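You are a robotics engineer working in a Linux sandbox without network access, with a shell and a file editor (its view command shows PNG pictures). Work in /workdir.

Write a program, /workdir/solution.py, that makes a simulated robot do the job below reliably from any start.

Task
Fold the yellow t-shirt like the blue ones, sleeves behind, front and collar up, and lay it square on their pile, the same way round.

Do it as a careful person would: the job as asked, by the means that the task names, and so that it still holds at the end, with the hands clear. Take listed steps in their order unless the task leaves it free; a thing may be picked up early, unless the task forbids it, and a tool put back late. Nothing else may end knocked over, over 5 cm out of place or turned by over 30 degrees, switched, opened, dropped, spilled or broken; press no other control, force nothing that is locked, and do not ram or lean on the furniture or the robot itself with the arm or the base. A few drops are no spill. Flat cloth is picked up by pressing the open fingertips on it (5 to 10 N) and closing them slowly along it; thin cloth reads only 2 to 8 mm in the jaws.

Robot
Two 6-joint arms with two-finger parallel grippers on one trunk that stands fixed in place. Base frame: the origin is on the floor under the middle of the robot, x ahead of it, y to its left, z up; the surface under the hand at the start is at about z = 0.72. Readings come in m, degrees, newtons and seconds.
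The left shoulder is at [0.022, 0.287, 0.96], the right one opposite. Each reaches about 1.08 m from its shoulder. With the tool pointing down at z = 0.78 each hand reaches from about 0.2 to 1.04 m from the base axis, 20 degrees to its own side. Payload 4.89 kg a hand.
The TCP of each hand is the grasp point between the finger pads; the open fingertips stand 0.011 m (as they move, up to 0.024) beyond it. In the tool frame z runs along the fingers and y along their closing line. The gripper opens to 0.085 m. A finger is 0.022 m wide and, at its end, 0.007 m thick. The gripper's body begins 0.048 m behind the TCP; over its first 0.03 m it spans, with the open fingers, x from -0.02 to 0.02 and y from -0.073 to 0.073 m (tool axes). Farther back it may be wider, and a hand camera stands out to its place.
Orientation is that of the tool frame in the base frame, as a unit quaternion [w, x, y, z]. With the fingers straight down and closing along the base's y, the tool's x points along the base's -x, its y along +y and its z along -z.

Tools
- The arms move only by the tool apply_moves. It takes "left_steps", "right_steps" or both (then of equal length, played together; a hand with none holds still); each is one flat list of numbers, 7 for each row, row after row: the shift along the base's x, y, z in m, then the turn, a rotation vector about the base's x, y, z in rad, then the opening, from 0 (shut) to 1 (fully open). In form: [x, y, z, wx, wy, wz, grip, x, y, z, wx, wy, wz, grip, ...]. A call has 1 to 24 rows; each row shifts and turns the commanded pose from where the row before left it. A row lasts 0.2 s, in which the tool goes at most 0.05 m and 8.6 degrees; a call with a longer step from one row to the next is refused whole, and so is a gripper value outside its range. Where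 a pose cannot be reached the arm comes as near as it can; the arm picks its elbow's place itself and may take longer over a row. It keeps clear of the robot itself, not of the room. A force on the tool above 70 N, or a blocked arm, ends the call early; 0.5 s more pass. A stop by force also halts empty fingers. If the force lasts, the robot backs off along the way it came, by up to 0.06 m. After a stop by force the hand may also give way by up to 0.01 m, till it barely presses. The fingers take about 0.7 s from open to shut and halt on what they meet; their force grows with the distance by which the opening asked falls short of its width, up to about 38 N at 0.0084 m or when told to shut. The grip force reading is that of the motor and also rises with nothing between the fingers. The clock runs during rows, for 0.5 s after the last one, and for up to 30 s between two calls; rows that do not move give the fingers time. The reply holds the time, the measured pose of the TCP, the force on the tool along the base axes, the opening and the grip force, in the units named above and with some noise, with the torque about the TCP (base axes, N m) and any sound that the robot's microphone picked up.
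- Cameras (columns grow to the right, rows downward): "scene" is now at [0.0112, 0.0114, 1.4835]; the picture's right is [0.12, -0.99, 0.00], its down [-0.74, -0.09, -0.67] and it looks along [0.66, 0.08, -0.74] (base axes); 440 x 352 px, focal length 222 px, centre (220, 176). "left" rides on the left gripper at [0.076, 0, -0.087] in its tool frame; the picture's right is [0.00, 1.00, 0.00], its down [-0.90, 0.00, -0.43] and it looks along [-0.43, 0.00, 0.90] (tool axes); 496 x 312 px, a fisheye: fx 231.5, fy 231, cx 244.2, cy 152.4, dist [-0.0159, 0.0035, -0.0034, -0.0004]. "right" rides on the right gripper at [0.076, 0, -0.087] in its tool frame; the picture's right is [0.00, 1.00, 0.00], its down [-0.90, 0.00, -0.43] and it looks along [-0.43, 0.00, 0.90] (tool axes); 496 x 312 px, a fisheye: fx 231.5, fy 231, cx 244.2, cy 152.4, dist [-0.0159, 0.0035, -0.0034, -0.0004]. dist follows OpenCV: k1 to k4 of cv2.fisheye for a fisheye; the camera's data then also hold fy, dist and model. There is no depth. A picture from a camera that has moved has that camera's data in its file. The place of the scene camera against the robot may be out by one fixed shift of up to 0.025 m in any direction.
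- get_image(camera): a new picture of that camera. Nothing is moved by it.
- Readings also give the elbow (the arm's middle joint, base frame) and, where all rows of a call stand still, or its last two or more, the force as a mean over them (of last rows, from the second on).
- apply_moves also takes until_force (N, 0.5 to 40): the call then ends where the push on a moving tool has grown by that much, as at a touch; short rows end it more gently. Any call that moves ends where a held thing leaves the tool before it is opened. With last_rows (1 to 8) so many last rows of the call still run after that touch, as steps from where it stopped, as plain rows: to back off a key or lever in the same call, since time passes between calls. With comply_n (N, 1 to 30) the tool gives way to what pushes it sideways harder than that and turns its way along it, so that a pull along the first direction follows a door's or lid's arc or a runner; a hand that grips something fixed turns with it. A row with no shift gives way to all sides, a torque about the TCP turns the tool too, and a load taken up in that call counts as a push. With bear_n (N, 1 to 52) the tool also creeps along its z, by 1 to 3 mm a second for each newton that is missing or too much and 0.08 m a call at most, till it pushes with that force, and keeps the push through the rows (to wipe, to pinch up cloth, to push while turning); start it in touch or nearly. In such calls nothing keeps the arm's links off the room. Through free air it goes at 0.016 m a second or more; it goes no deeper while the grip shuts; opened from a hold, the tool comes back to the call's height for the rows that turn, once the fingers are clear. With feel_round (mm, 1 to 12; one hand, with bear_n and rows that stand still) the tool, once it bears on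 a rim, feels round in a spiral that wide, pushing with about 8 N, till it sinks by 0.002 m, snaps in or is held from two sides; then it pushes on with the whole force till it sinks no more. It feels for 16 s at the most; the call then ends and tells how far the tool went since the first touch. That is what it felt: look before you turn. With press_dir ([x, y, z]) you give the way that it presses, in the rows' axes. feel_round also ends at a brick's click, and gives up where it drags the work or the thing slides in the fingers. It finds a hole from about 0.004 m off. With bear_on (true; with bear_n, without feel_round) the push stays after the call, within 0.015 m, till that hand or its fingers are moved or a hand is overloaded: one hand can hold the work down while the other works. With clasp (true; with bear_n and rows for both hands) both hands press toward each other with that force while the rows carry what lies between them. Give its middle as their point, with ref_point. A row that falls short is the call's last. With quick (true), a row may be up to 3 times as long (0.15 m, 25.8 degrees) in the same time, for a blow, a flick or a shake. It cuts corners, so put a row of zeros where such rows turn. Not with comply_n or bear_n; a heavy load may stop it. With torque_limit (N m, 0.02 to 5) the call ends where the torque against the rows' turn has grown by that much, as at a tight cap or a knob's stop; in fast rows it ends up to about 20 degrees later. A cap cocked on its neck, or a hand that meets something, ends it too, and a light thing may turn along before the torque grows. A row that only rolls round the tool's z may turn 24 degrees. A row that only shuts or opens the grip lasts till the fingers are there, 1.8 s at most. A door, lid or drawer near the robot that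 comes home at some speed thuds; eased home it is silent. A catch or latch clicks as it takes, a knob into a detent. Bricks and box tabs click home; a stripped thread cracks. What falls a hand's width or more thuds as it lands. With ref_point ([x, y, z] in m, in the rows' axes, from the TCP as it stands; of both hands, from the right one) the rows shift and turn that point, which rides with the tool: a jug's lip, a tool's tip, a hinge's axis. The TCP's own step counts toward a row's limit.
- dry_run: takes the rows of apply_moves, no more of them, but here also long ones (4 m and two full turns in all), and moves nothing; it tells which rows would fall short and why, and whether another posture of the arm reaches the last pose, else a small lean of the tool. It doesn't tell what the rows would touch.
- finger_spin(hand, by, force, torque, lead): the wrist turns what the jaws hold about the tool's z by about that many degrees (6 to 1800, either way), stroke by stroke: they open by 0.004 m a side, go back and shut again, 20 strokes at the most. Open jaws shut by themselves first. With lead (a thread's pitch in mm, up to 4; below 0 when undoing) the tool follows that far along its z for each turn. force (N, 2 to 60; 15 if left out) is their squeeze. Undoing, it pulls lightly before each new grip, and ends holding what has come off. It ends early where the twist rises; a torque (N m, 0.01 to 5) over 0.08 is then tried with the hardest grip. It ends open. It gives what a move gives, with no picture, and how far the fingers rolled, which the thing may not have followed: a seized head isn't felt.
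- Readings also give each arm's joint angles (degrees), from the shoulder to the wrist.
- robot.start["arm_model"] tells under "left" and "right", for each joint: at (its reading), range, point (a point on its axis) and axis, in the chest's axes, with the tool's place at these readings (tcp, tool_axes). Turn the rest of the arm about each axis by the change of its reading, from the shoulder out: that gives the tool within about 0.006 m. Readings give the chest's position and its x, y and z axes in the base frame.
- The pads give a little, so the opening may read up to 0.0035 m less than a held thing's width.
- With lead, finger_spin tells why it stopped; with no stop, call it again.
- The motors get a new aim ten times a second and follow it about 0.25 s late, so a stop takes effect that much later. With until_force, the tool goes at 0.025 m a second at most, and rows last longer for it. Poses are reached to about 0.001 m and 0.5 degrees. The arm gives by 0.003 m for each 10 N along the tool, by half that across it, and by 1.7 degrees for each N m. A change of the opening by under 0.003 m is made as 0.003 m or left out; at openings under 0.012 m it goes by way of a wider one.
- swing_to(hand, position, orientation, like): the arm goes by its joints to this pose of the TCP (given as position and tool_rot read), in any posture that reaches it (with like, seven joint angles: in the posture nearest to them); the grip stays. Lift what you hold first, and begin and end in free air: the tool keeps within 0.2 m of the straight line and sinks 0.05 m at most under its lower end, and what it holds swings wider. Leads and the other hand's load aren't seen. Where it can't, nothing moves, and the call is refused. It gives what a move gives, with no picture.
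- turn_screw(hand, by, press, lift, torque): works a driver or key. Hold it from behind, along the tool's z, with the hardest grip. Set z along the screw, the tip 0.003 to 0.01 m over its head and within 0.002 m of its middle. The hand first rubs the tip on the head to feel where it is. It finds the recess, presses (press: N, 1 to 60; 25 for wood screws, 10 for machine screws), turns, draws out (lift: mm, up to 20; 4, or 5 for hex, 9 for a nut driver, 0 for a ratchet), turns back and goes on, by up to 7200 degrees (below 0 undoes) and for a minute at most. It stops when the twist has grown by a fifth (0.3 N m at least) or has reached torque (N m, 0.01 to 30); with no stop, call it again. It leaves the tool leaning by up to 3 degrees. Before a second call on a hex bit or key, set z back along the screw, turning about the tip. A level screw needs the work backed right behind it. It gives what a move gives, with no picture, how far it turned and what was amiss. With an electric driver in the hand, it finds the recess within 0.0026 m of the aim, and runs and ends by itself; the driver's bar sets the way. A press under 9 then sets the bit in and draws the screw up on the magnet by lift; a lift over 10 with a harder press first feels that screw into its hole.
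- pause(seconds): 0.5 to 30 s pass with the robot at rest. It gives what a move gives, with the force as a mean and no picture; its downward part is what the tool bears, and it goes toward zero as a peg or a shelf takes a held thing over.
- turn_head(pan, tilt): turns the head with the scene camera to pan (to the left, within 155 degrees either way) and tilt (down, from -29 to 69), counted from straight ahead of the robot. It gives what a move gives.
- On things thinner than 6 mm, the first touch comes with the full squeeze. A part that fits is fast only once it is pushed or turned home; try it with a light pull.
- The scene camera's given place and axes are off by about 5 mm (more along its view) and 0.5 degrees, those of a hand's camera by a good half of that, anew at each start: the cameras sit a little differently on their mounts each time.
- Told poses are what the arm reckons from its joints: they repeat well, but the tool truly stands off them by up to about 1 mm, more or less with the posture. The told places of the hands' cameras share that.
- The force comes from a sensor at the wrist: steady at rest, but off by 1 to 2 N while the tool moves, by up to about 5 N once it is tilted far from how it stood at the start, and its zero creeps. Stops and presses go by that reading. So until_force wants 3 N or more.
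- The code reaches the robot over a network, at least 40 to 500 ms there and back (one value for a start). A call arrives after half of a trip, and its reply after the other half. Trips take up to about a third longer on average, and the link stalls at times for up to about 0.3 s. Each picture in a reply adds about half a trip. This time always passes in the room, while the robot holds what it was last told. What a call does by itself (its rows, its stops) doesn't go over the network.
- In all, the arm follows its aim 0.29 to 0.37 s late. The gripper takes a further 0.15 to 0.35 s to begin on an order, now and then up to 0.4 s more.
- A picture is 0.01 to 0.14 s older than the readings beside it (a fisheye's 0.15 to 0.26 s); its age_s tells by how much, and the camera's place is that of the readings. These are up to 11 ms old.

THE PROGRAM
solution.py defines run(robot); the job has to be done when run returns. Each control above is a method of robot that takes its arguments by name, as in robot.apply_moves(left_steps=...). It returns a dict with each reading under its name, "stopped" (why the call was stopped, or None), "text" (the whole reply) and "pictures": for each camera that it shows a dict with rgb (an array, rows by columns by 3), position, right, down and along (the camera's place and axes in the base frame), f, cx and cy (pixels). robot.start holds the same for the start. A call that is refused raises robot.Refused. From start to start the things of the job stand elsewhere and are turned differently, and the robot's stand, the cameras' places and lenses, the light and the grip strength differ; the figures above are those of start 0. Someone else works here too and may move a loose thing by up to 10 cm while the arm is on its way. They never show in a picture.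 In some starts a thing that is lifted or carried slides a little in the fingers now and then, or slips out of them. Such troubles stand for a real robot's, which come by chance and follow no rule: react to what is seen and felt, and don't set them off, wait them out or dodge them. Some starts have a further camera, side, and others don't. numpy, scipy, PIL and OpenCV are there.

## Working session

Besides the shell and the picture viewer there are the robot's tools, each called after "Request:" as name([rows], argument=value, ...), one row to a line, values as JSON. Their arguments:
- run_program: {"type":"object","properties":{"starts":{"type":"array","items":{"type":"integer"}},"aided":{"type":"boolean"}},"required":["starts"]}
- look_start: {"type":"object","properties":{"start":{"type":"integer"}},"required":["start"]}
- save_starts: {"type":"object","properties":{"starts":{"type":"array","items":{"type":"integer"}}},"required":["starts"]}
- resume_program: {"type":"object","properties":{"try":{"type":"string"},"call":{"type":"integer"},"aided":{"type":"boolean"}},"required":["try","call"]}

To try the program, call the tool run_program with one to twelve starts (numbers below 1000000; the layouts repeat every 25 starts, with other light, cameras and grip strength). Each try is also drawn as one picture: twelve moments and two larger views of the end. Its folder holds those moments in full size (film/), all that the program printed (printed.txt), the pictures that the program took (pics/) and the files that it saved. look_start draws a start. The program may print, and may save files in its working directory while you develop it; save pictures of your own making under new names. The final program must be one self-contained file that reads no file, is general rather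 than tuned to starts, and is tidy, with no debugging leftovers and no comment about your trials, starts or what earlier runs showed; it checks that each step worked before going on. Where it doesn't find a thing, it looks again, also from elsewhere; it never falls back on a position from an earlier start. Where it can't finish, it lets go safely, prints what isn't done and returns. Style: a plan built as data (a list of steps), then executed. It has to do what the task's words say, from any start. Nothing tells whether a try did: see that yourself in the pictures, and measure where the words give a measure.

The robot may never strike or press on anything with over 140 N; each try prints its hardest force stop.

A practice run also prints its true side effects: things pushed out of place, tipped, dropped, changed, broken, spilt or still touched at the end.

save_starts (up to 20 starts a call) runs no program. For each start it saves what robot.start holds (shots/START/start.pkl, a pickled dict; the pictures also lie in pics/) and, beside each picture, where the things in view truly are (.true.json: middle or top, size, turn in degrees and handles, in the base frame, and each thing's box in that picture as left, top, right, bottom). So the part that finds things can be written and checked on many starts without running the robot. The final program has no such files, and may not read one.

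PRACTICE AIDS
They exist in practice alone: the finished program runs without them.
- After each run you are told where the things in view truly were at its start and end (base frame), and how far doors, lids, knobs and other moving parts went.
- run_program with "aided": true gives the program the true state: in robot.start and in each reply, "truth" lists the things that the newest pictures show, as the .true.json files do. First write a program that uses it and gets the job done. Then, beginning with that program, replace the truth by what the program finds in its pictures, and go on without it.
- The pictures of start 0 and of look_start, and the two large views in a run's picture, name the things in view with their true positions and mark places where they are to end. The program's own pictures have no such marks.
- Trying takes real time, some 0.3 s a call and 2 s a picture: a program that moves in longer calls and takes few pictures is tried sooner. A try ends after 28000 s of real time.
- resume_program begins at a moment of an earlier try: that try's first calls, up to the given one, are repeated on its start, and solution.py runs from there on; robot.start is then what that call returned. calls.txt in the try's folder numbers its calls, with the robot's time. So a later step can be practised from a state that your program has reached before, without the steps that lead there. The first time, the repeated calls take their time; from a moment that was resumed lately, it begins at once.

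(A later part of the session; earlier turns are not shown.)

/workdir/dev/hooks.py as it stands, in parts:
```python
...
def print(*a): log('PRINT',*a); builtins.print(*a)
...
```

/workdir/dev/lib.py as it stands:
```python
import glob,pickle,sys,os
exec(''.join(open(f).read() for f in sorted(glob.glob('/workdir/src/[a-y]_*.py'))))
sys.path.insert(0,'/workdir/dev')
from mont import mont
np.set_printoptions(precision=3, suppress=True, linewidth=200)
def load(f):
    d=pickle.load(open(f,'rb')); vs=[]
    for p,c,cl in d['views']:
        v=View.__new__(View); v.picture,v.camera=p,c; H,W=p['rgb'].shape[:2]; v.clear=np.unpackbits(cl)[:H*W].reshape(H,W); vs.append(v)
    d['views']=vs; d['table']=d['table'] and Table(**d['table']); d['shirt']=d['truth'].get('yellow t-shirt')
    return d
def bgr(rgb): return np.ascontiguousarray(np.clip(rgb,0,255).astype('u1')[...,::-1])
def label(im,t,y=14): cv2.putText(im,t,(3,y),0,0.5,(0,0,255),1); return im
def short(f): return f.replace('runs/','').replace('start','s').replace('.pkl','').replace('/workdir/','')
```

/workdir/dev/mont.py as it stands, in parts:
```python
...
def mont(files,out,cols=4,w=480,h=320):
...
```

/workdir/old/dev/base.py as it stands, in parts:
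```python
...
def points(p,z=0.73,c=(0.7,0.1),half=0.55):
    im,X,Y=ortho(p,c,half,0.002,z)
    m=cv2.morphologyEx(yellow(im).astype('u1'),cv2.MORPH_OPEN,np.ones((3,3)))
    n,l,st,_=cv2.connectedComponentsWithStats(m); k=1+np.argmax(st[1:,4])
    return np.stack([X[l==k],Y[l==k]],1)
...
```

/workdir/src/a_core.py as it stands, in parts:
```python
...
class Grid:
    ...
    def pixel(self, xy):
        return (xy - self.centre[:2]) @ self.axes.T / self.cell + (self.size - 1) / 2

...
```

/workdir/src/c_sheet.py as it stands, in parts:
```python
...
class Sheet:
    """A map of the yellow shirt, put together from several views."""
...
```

```bash
cd /workdir; cat dev/sheets.py dev/t_rec.py dev/mont.py; ls runs/023_start0; grep -v '^  [0-9]' runs/023_start0/log.txt | cut -c1-260 | head -120
```

```text
exec(open('/workdir/dev/lib.py').read())
cols,w=int(sys.argv[1]),int(sys.argv[2]); ims=[]
for f in sys.argv[3:]:
    d=load(f)
    try:
        sh=Sheet(d['views'],d['centre'],d['table']); sh=Sheet(d['views'],sh.centre,d['table'],half=0.3)
    except Exception as e: print(f,e); continue
    im=bgr(sh.rgb)
    if d['shirt']:
        for k,p in zip('12abN',d['shirt']['own_corners']+[d['shirt']['neck']]):
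            q=sh.grid.pixel(np.array(p[:2])).astype(int); cv2.circle(im,tuple(q),2,(255,0,0),-1); cv2.putText(im,k,tuple(q+3),0,0.4,(255,0,0),1)
    im=cv2.resize(im,(w,w),interpolation=cv2.INTER_CUBIC)
    ims.append(label(im,short(f)+' %.0f %s'%(sh.area*1e4,d['shirt'] and d['shirt'].get('lies_open'))))
mont(ims,'/workdir/pics/a.png',cols,w,w)
exec(open('/workdir/dev/lib.py').read())
import time
ims=[]; cols,w=int(sys.argv[1]),int(sys.argv[2])
def draw(im,g,m,pat,col,z):
    for s in pat.values():
        for p in g.pixel(m.place(*s.points.T)): cv2.circle(im,tuple(((p-z[0]+.5)*z[1]).astype(int)),1,col,-1)
for f in sys.argv[3:]:
    d=load(f); t=time.time(); sh=Sheet(d['views'],d['centre'],d['table']); t1=time.time(); tr=Tracer(sh); t2=time.time()
    y=tr.find(YOKE,NECK); h=tr.find(TAIL,HEM); t3=time.time()
    err=norm(y.place(0,0.012)-np.array(d['shirt']['neck'][:2])) if d['shirt'] else -1
    print(short(f),'yoke %.2f err %.3f'%(y.score,err),np.array(list(y.strokes.values())).round(1),'tail %.2f'%h.score,np.array(list(h.strokes.values())).round(1),'t %.2f %.2f %.2f'%(t1-t,t2-t1,t3-t2))
    c=sh.grid.pixel(sh.centre).astype(int).clip(150,sh.grid.size-150)-150; im=cv2.resize(bgr(sh.rgb[c[1]:c[1]+300,c[0]:c[0]+300]),(w,w),interpolation=cv2.INTER_CUBIC)
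    if y.score>0.4: draw(im,sh.grid,y,YOKE,(255,0,0),(c,w/300))
    if h.score>0.5: draw(im,sh.grid,h,TAIL,(0,0,255),(c,w/300))
    ims.append(label(im,short(f)+' y%.2f h%.2f'%(y.score,h.score)))
mont(ims,'pics/a.png',cols,w,w)
import sys,cv2,numpy as np,glob,os
def mont(files,out,cols=4,w=480,h=320):
    ims=[]
    for f in files:
        i=cv2.imread(f) if isinstance(f,str) else f
        s=min(w/i.shape[1],h/i.shape[0]); i=cv2.resize(i,None,fx=s,fy=s,interpolation=cv2.INTER_AREA if s<1 else cv2.INTER_CUBIC)
        t=np.zeros((h,w,3),'u1'); t[:min(h,i.shape[0]),:min(w,i.shape[1])]=i[:h,:w]
        if isinstance(f,str): cv2.putText(t,f.replace('runs/','').replace('/pics','').replace('.png','').replace('start','s'),(3,14),0,0.45,(0,0,255),1)
        ims.append(t)
    while len(ims)%cols: ims.append(np.zeros((h,w,3),'u1'))
    cv2.imwrite(out,np.vstack([np.hstack(ims[r:r+cols]) for r in range(0,len(ims),cols)]))
if __name__=='__main__':
    mont(sys.argv[4:],'/workdir/pics/a.png',int(sys.argv[1]),int(sys.argv[2]),int(sys.argv[3]))
calls.txt
film
film.png
log.txt
pics
pile7.pkl
printed.txt
solution.py
v01_lay_by_far_tips.pkl
v02_lay_by_far_tips.pkl
v03_lay_by_far_tips.pkl
v04_lay_by_shoulders.pkl
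v05_lay_by_hem.pkl
v06_lay_by_shoulders.pkl
v07_lay_by_hem.pkl
v08_lay_by_shoulders.pkl
v09_lay_by_hem.pkl
v10_lay_by_shoulders.pkl
v11_refind_shirt.pkl
v12_lay_by_hem.pkl
> [0 0s] survey 
< find_table Table(inward=[ 1.    -0.001] near=0.481 far=1.256 right=-0.753 left=0.652)
PILE B([ 0.773 -0.355],-21.8,0.180x0.215,h0.033) [('pile0.75', [0.777, -0.357, 0.751], 90), ('pile0.73', [0.775, -0.349, 0.73], 90)]
> [7 8s] spread_out 
< find M([ 0.713 -0.007],0,s0.41 colla0.76 back 0.52 front0.18 shoul0.49 shoul0.38 armho0.00 armho0.03)
< shoulders_free False
< find M([ 0.999 -0.231],-20,s0.25 hem0.25 stitc0.46 flank0.23 flank0.00)
> [7 8s] lay_by_far_tips 
> [7 8s] trail [ 0.675 -0.033] 0.420 
> [7 8s] pinch {right:Grip(edge=[ 0.611 -0.145] inward=[0.684 0.729] bite=0.035 rake=0.070 top=0.040 outside=0.012 turn=0.000 force=4.500)} 
> [10 15s] hoist Lay(end=[0.588 0.188] way=[-0.309  0.951] run=0.470 hang=0.420 offsets={right:0.000} splay=0.000 cost=0.009) 
SAVE 1 lay_by_far_tips call 15 {'top_z': 0.772, 'own_corners': [[0.682, 0.027, 0.754], [0.586, -0.128, 0.723], [0.653, -0.155, 0.73], [0.569, 0.12, 0.756]], 'lies_open': 0.33, 'neck': [0.695, 0.04, 0.728]}
  area 0.044 hidden 0
> [15 27s] trail [0.588 0.188] 0.470 
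> [15 27s] pinch {right:Grip(edge=[ 0.65  -0.157] inward=[-0.114  0.993] bite=0.035 rake=0.070 top=0.020 outside=0.012 turn=0.000 force=4.500)} 
> [18 34s] hoist Lay(end=[ 0.612 -0.288] way=[-0.105 -0.995] run=0.526 hang=0.470 offsets={right:0.000} splay=0.000 cost=0.279) 
SAVE 2 lay_by_far_tips call 22 {'top_z': 0.785, 'own_corners': [[0.593, 0.181, 0.733], [0.601, 0.038, 0.728], [0.614, -0.292, 0.739], [0.726, 0.128, 0.729]], 'lies_open': 0.41, 'neck': [0.63, -0.066, 0.747]}
  area 0.053 hidden 86
> [22 45s] pinch {left:Grip(edge=[0.591 0.178] inward=[ 0.141 -0.99 ] bite=0.035 rake=0.070 top=0.020 outside=0.012 turn=0.000 force=4.500)} 
> [25 51s] hoist Lay(end=[0.863 0.062] way=[1. 0.] run=0.347 hang=0.310 offsets={left:0.210 right:-0.210} splay=0. cost=0.044) 
< pull_taut Lay(end=[0.863 0.062] way=[1. 0.] run=0.347 hang=0.310 offsets={left:0.254 right:-0.254} splay=0. cost=0.044)
SAVE 3 lay_by_far_tips call 31 {'top_z': 0.744, 'own_corners': [[0.868, 0.317, 0.732], [0.698, 0.099, 0.733], [0.86, -0.205, 0.735], [0.618, 0.172, 0.723]], 'lies_open': 0.59, 'neck': [0.696, -0.074, 0.722]}
  area 0.082 hidden 0
< find M([ 0.689 -0.076],-140,s0.71 colla0.91 back 0.72 front0.05 shoul0.87 shoul0.88 armho0.12 armho0.65)
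< shoulders_free True
< find M([ 0.438 -0.303],-146,s0.19 hem0.03 stitc0.53 flank0.09 flank0.00)
< flat_shirt None
> [31 64s] lay_by_shoulders M([ 0.689 -0.076],-140,s0.71 colla0.91 back 0.72 front0.05 shoul0.87 shoul0.88 armho0.12 armho0.65) 
> [31 64s] pinch {left:Grip(edge=[0.64  0.046] inward=[0.766 0.643] bite=0.030 rake=0.070 top=0.015 outside=0.012 turn=-1.117 force=4.500) right:Grip(edge=[ 0.8   -0.145] inward=[0.766 0.643] bite=0.030 rake=0.070 top=0.015 outside=0.012 turn=-1.117 force=4.50
> [35 74s] hoist Lay(end=[0.562 0.213] way=[-0.914  0.407] run=0.402 hang=0.359 offsets={left:-0.127 right:0.127} splay=0. cost=0.908) 
SAVE 4 lay_by_shoulders call 40 {'top_z': 0.747, 'own_corners': [[0.959, 0.189, 0.722], [0.764, -0.064, 0.728], [0.469, 0.03, 0.729], [0.701, 0.359, 0.722]], 'lies_open': 0.81, 'neck': [0.53, 0.217, 0.722]}
  area 0.116 hidden 0
< find M([0.554 0.206],165,s0.47 colla0.57 back 0.58 front0.09 shoul0.56 shoul0.24 armho0.03 armho0.72)
< shoulders_free False
< find M([0.511 0.308],145,s0.73 hem0.79 stitc0.63 flank0.88 flank0.66)
> [40 88s] lay_by_hem M([0.511 0.308],145,s0.73 hem0.79 stitc0.63 flank0.88 flank0.66) 
> [40 88s] pinch {left:Grip(edge=[0.934 0.206] inward=[-0.574 -0.819] bite=0.030 rake=0.070 top=0.015 outside=0.012 turn=0.611 force=4.500) right:Grip(edge=[ 0.751 -0.054] inward=[0.574 0.819] bite=0.030 rake=0.070 top=0.015 outside=0.012 turn=0.611 force=4.50
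> [44 97s] hoist Lay(end=[0.912 0.013] way=[1. 0.] run=0.459 hang=0.410 offsets={left:0.124 right:-0.124} splay=0. cost=0.125) 
< pull_taut Lay(end=[0.912 0.013] way=[1. 0.] run=0.459 hang=0.410 offsets={left:0.140 right:-0.140} splay=0. cost=0.125)
SAVE 5 lay_by_hem call 51 {'top_z': 0.748, 'own_corners': [[0.947, 0.162, 0.723], [0.931, -0.144, 0.732], [0.598, -0.219, 0.736], [0.644, 0.176, 0.721]], 'lies_open': 0.94, 'neck': [0.515, 0.014, 0.722]}
  area 0.136 hidden 0
< find M([0.509 0.014],180,s0.78 colla0.93 back 0.54 front0.04 shoul0.67 shoul0.92 armho0.76 armho0.88)
< shoulders_free True
< find M([0.505 0.009],-179,s0.74 hem0.78 stitc0.57 flank0.91 flank0.76)
< flat_shirt None
> [51 113s] lay_by_shoulders M([0.509 0.014],180,s0.78 colla0.93 back 0.54 front0.04 shoul0.67 shoul0.92 armho0.76 armho0.88) 
> [51 113s] pinch {left:Grip(edge=[0.55  0.139] inward=[ 1. -0.] bite=0.030 rake=0.070 top=0.015 outside=0.012 turn=-0.419 force=4.500) right:Grip(edge=[ 0.55  -0.111] inward=[ 1. -0.] bite=0.030 rake=0.070 top=0.015 outside=0.012 turn=-0.419 force=4.500)} 
> [55 123s] hoist Lay(end=[0.562 0.213] way=[-0.914  0.407] run=0.402 hang=0.359 offsets={left:-0.127 right:0.127} splay=0. cost=0.917) 
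SAVE 6 lay_by_shoulders call 60 {'top_z': 0.751, 'own_corners': [[0.966, 0.198, 0.727], [0.835, -0.062, 0.727], [0.531, 0.001, 0.722], [0.701, 0.411, 0.726]], 'lies_open': 0.92, 'neck': [0.534, 0.228, 0.722]}
  area 0.132 hidden 0
< find M([0.543 0.215],145,s0.53 colla0.81 back 0.78 front-0.01 shoul0.69 shoul0.20 armho0.60 armho0.08)
< shoulders_free False
< find M([0.505 0.244],155,s0.67 hem0.63 stitc0.56 flank0.63 flank0.89)
> [60 136s] lay_by_hem M([0.505 0.244],155,s0.67 hem0.63 stitc0.56 flank0.63 flank0.89) 
> [60 136s] pinch {left:Grip(edge=[0.94  0.216] inward=[-0.423 -0.906] bite=0.030 rake=0.070 top=0.015 outside=0.012 turn=0.436 force=4.500) right:Grip(edge=[ 0.805 -0.072] inward=[0.423 0.906] bite=0.030 rake=0.070 top=0.015 outside=0.012 turn=0.436 force=4.5
> [64 144s] hoist Lay(end=[0.912 0.013] way=[1. 0.] run=0.459 hang=0.410 offsets={left:0.124 right:-0.124} splay=0. cost=0.123) 
< pull_taut Lay(end=[0.912 0.013] way=[1. 0.] run=0.459 hang=0.410 offsets={left:0.148 right:-0.148} splay=0. cost=0.123)
SAVE 7 lay_by_hem call 71 {'top_z': 0.751, 'own_corners': [[0.944, 0.17, 0.722], [0.938, -0.135, 0.734], [0.638, -0.154, 0.721], [0.637, 0.185, 0.721]], 'lies_open': 0.91, 'neck': [0.519, 0.014, 0.722]}
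  area 0.133 hidden 0
< find M([0.511 0.014],180,s0.81 colla0.84 back 0.58 front0.04 shoul0.86 shoul0.85 armho0.87 armho0.90)
< shoulders_free True
< find M([0.507 0.017],-179,s0.81 hem0.88 stitc0.70 flank0.87 flank0.83)
< flat_shirt None
> [71 161s] lay_by_shoulders M([0.511 0.014],180,s0.81 colla0.84 back 0.58 front0.04 shoul0.86 shoul0.85 armho0.87 armho0.90) 
> [71 161s] pinch {left:Grip(edge=[0.552 0.139] inward=[ 1. -0.] bite=0.030 rake=0.070 top=0.015 outside=0.012 turn=-0.419 force=4.500) right:Grip(edge=[ 0.552 -0.111] inward=[ 1. -0.] bite=0.030 rake=0.070 top=0.015 outside=0.012 turn=-0.419 force=4.500)} 
> [75 169s] hoist Lay(end=[0.562 0.213] way=[-0.914  0.407] run=0.402 hang=0.359 offsets={left:-0.127 right:0.127} splay=0. cost=0.913) 
SAVE 8 lay_by_shoulders call 80 {'top_z': 0.749, 'own_corners': [[0.966, 0.203, 0.724], [0.831, -0.074, 0.737], [0.539, 0.023, 0.721], [0.698, 0.359, 0.721]], 'lies_open': 0.91, 'neck': [0.54, 0.219, 0.722]}
  area 0.130 hidden 0
< find M([0.549 0.231],145,s0.47 colla0.47 back 0.52 front-0.03 shoul0.70 shoul0.19 armho0.87 armho0.09)
< shoulders_free False
< find M([0.507 0.244],155,s0.79 hem0.80 stitc0.74 flank0.73 flank0.88)
> [80 182s] lay_by_hem M([0.507 0.244],155,s0.79 hem0.80 stitc0.74 flank0.73 flank0.88) 
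> [80 182s] pinch {left:Grip(edge=[0.942 0.216] inward=[-0.423 -0.906] bite=0.030 rake=0.070 top=0.015 outside=0.012 turn=0.436 force=4.500) right:Grip(edge=[ 0.807 -0.072] inward=[0.423 0.906] bite=0.030 rake=0.070 top=0.015 outside=0.012 turn=0.436 force=4.5
> [84 190s] hoist Lay(end=[0.912 0.013] way=[1. 0.] run=0.459 hang=0.410 offsets={left:0.124 right:-0.124} splay=0. cost=0.121) 
< pull_taut Lay(end=[0.912 0.013] way=[1. 0.] run=0.459 hang=0.410 offsets={left:0.147 right:-0.147} splay=0. cost=0.121)
SAVE 9 lay_by_hem call 91 {'top_z': 0.749, 'own_corners': [[0.943, 0.161, 0.727], [0.939, -0.143, 0.733], [0.624, -0.157, 0.721], [0.632, 0.183, 0.721]], 'lies_open': 0.94, 'neck': [0.516, 0.016, 0.722]}
  area 0.135 hidden 0
< find M([0.507 0.016],180,s0.80 colla0.92 back 0.53 front0.02 shoul0.65 shoul0.92 armho0.96 armho0.90)
< shoulders_free True
< find M([0.507 0.011],-179,s0.86 hem0.88 stitc0.81 flank0.95 flank0.80)
< flat_shirt None
> [91 207s] lay_by_shoulders M([0.507 0.016],180,s0.80 colla0.92 back 0.53 front0.02 shoul0.65 shoul0.92 armho0.96 armho0.90) 
> [91 207s] pinch {left:Grip(edge=[0.548 0.141] inward=[ 1. -0.] bite=0.030 rake=0.070 top=0.015 outside=0.012 turn=-0.419 force=4.500) right:Grip(edge=[ 0.548 -0.11 ] inward=[ 1. -0.] bite=0.030 rake=0.070 top=0.015 outside=0.012 turn=-0.419 force=4.500)} 
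> [95 216s] hoist Lay(end=[0.562 0.213] way=[-0.914  0.407] run=0.402 hang=0.359 offsets={left:-0.127 right:0.127} splay=0. cost=0.914) 
SAVE 10 lay_by_shoulders call 100 {'top_z': 0.748, 'own_corners': [[0.964, 0.197, 0.722], [0.829, -0.079, 0.733], [0.535, 0.031, 0.721], [0.69, 0.345, 0.721]], 'lies_open': 0.9, 'neck': [0.541, 0.219, 0.722]}
  area 0.130 hidden 0
SETBACK ('the shirt would not lie flat',) ['<module>:74', 'run:1716', 'run:1623', 'wrapped:1681', 'spread_out:1353']
PRINT Could not spread the shirt out: the shirt would not lie flat.
SAVE 11 refind_shirt call 103 {'top_z': 0.748, 'own_corners': [[0.964, 0.197, 0.722], [0.829, -0.079, 0.733], [0.535, 0.031, 0.721], [0.69, 0.345, 0.721]], 'lies_open': 0.9, 'neck': [0.541, 0.219, 0.722]}
  area 0.130 hidden 0
> [103 231s] spread_out 
< find M([0.533 0.198],155,s0.48 colla0.68 back 0.88 front0.01 shoul0.50 shoul0.31 armho0.33 armho0.04)
< shoulders_free False
< find M([0.506 0.243],155,s0.78 hem0.86 stitc0.68 flank0.81 flank0.80)
> [103 231s] lay_by_hem M([0.506 0.243],155,s0.78 hem0.86 stitc0.68 flank0.81 flank0.80) 
> [103 231s] pinch {left:Grip(edge=[0.941 0.216] inward=[-0.423 -0.906] bite=0.030 rake=0.070 top=0.015 outside=0.012 turn=0.436 force=4.500) right:Grip(edge=[ 0.806 -0.072] inward=[0.423 0.906] bite=0.030 rake=0.070 top=0.015 outside=0.012 turn=0.436 force=4.
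> [107 240s] hoist Lay(end=[0.912 0.013] way=[1. 0.] run=0.459 hang=0.410 offsets={left:0.124 right:-0.124} splay=0. cost=0.120) 
< pull_taut Lay(end=[0.912 0.013] way=[1. 0.] run=0.459 hang=0.410 offsets={left:0.143 right:-0.143} splay=0. cost=0.120)
SAVE 12 lay_by_hem call 114 {'top_z': 0.749, 'own_corners': [[0.941, 0.164, 0.723], [0.94, -0.137, 0.733], [0.624, -0.167, 0.721], [0.632, 0.188, 0.721]], 'lies_open': 0.93, 'neck': [0.518, 0.012, 0.722]}
  area 0.135 hidden 0
< find M([0.509 0.012],180,s0.77 colla0.86 back 0.50 front0.04 shoul0.66 shoul0.83 armho0.92 armho0.88)
< shoulders_free True
< find M([0.505 0.011],-179,s0.73 hem0.73 stitc0.61 flank0.80 flank0.82)
< flat_shirt None
> [114 256s] lay_by_shoulders M([0.509 0.012],180,s0.77 colla0.86 back 0.50 front0.04 shoul0.66 shoul0.83 armho0.92 armho0.88) 
> [114 256s] pinch {left:Grip(edge=[0.55  0.137] inward=[ 1. -0.] bite=0.030 rake=0.070 top=0.015 outside=0.012 turn=-0.419 force=4.500) right:Grip(edge=[ 0.55  -0.113] inward=[ 1. -0.] bite=0.030 rake=0.070 top=0.015 outside=0.012 turn=-0.419 force=4.500)} 
PRINT time limit
END 115 260.1
```

```bash
cd /workdir && cat > dev/sheets.py <<'EOF'
exec(open('/workdir/dev/lib.py').read())
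cols,w=int(sys.argv[1]),int(sys.argv[2]); ims=[]; H=int(os.environ.get('H',150))
def face(t):
    c=np.array(t['own_corners'])[:,:2]; return 'up' if sum(c[i-1,0]*c[i,1]-c[i,0]*c[i-1,1] for i in range(4))>0 else 'dn'
for f in sys.argv[3:]:
    d=load(f)
    try: sh=Sheet(d['views'],d['centre'],d['table'],d.get('level',0.004))
    except Exception as e: print(f,e); continue
    m=(sh.points.min(0)+sh.points.max(0))/2
    c=sh.grid.pixel(m).astype(int).clip(H,sh.grid.size-H)-H; im=cv2.resize(bgr(sh.rgb[c[1]:c[1]+2*H,c[0]:c[0]+2*H]),(w,w),interpolation=cv2.INTER_CUBIC)
    t=d['shirt']
    if t and not os.environ.get('BARE'):
        for k,p in zip('12abN',t['own_corners']+[t['neck']]):
            q=((sh.grid.pixel(np.array(p[:2]))-c+.5)*w/2/H).astype(int); cv2.circle(im,tuple(q),2,(255,0,0),-1); cv2.putText(im,k,tuple(q+3),0,0.35,(255,0,0),1)
    cv2.putText(im,short(f).replace('lay_by_','')[1:]+' %s'%(t and face(t) or ''),(2,11),0,0.4,(0,0,255),1); ims.append(im)
mont(ims,'/workdir/pics/a.png',cols,w,w)
EOF
rm -f pics/a.png; python3 dev/sheets.py 5 380 runs/023_start0/v0[3-7]*.pkl runs/023_start1/v0[3-7]*.pkl runs/023_start2/v0[3-7]*.pkl runs/023_start3/v0[3-7]*.pkl
```

```text
(no output)
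```

View /workdir/pics/a.png

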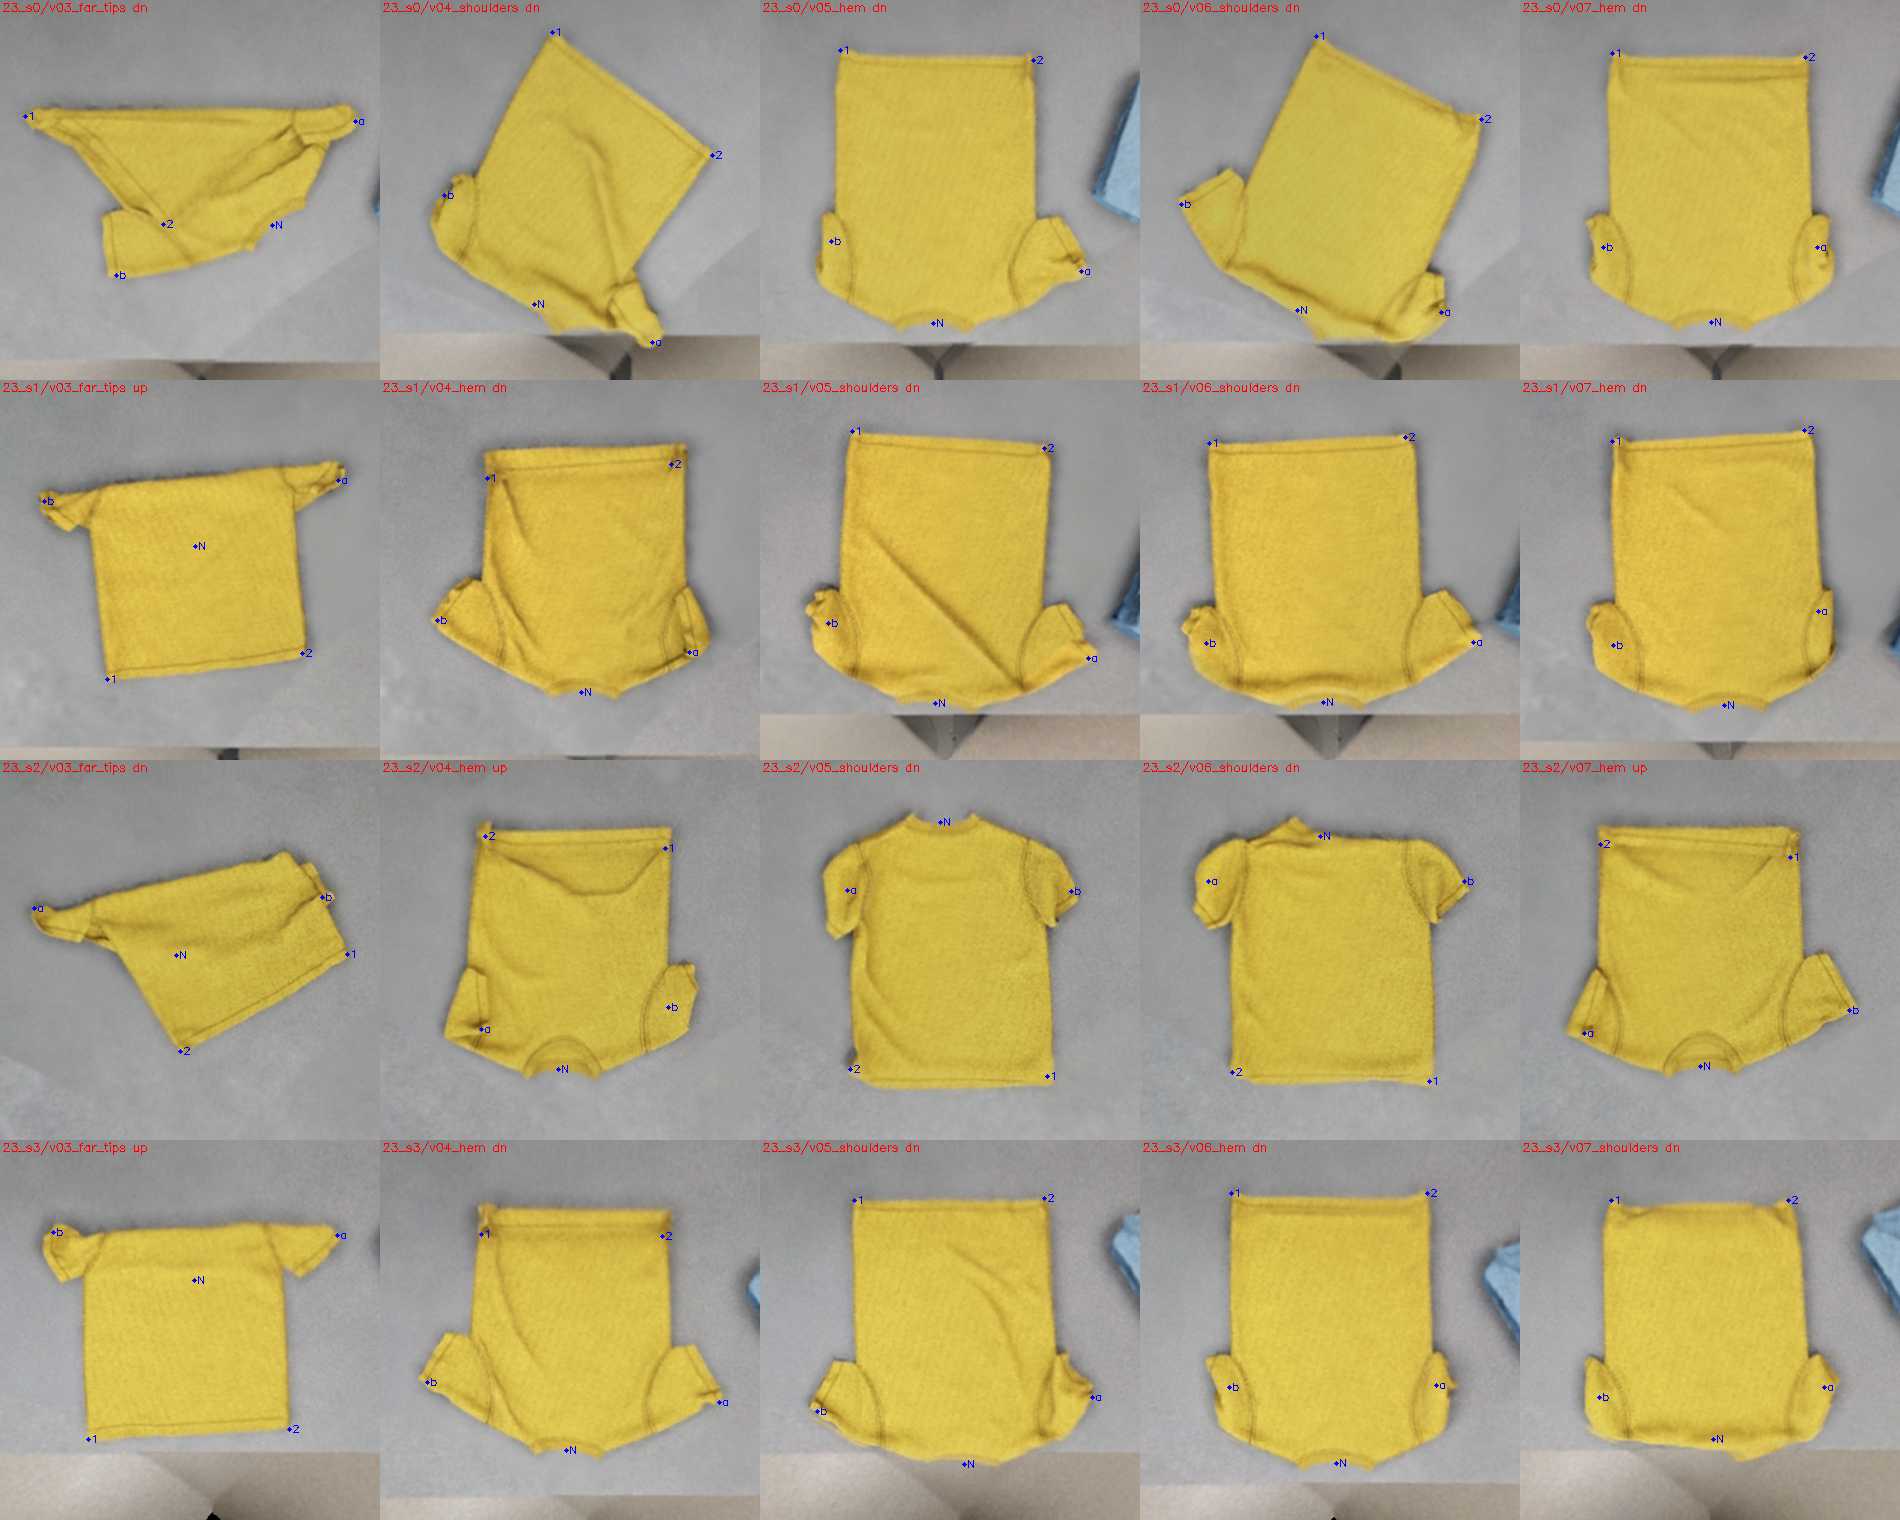

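```bash
cd /workdir && rm -f pics/a.png; python3 dev/sheets.py 5 380 runs/023_start4/v0[3-7]*.pkl runs/023_start5/v0[3-7]*.pkl runs/023_start6/v0[3-7]*.pkl runs/023_start11/v0[3-7]*.pkl; cp pics/a.png pics/b.png;  python3 dev/sheets.py 7 272 runs/023_start7/v0[3-9]*.pkl runs/023_start8/v0[3-9]*.pkl runs/023_start9/v0[3-9]*.pkl runs/023_start10/v0[3-9]*.pkl; ls runs/023_start{7,8,9,10}/v*
```

```text
runs/023_start10/v01_lay_by_far_tips.pkl
runs/023_start10/v02_lay_by_far_tips.pkl
runs/023_start10/v03_lay_by_far_tips.pkl
runs/023_start10/v04_refind_shirt.pkl
runs/023_start10/v05_lay_by_shoulders.pkl
runs/023_start10/v06_lay_by_shoulders.pkl
runs/023_start10/v07_lay_by_shoulders.pkl
runs/023_start10/v08_lay_by_shoulders.pkl
runs/023_start10/v09_lay_by_shoulders.pkl
runs/023_start10/v10_lay_by_shoulders.pkl
runs/023_start7/v01_lay_by_far_tips.pkl
runs/023_start7/v02_lay_by_far_tips.pkl
runs/023_start7/v03_lay_by_far_tips.pkl
runs/023_start7/v04_refind_shirt.pkl
runs/023_start7/v05_refind_shirt.pkl
runs/023_start7/v06_lay_by_far_tips.pkl
runs/023_start7/v07_lay_by_far_tips.pkl
runs/023_start7/v08_lay_by_far_tips.pkl
runs/023_start7/v09_lay_by_shoulders.pkl
runs/023_start7/v10_lay_by_far_tips.pkl
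runs/023_start7/v11_lay_by_far_tips.pkl
runs/023_start7/v12_refind_shirt.pkl
runs/023_start8/v01_lay_by_far_tips.pkl
runs/023_start8/v02_lay_by_far_tips.pkl
runs/023_start8/v03_lay_by_far_tips.pkl
runs/023_start8/v04_lay_by_far_tips.pkl
runs/023_start8/v05_lay_by_far_tips.pkl
runs/023_start8/v06_lay_by_far_tips.pkl
runs/023_start8/v07_lay_by_shoulders.pkl
runs/023_start8/v08_lay_by_shoulders.pkl
runs/023_start8/v09_lay_by_shoulders.pkl
runs/023_start8/v10_lay_by_shoulders.pkl
runs/023_start8/v11_lay_by_shoulders.pkl
runs/023_start9/v01_lay_by_far_tips.pkl
runs/023_start9/v02_lay_by_far_tips.pkl
runs/023_start9/v03_lay_by_far_tips.pkl
runs/023_start9/v04_lay_by_far_tips.pkl
runs/023_start9/v05_lay_by_far_tips.pkl
runs/023_start9/v06_lay_by_shoulders.pkl
runs/023_start9/v07_lay_by_shoulders.pkl
runs/023_start9/v08_lay_by_shoulders.pkl
runs/023_start9/v09_lay_by_hem.pkl
runs/023_start9/v10_lay_by_shoulders.pkl
```

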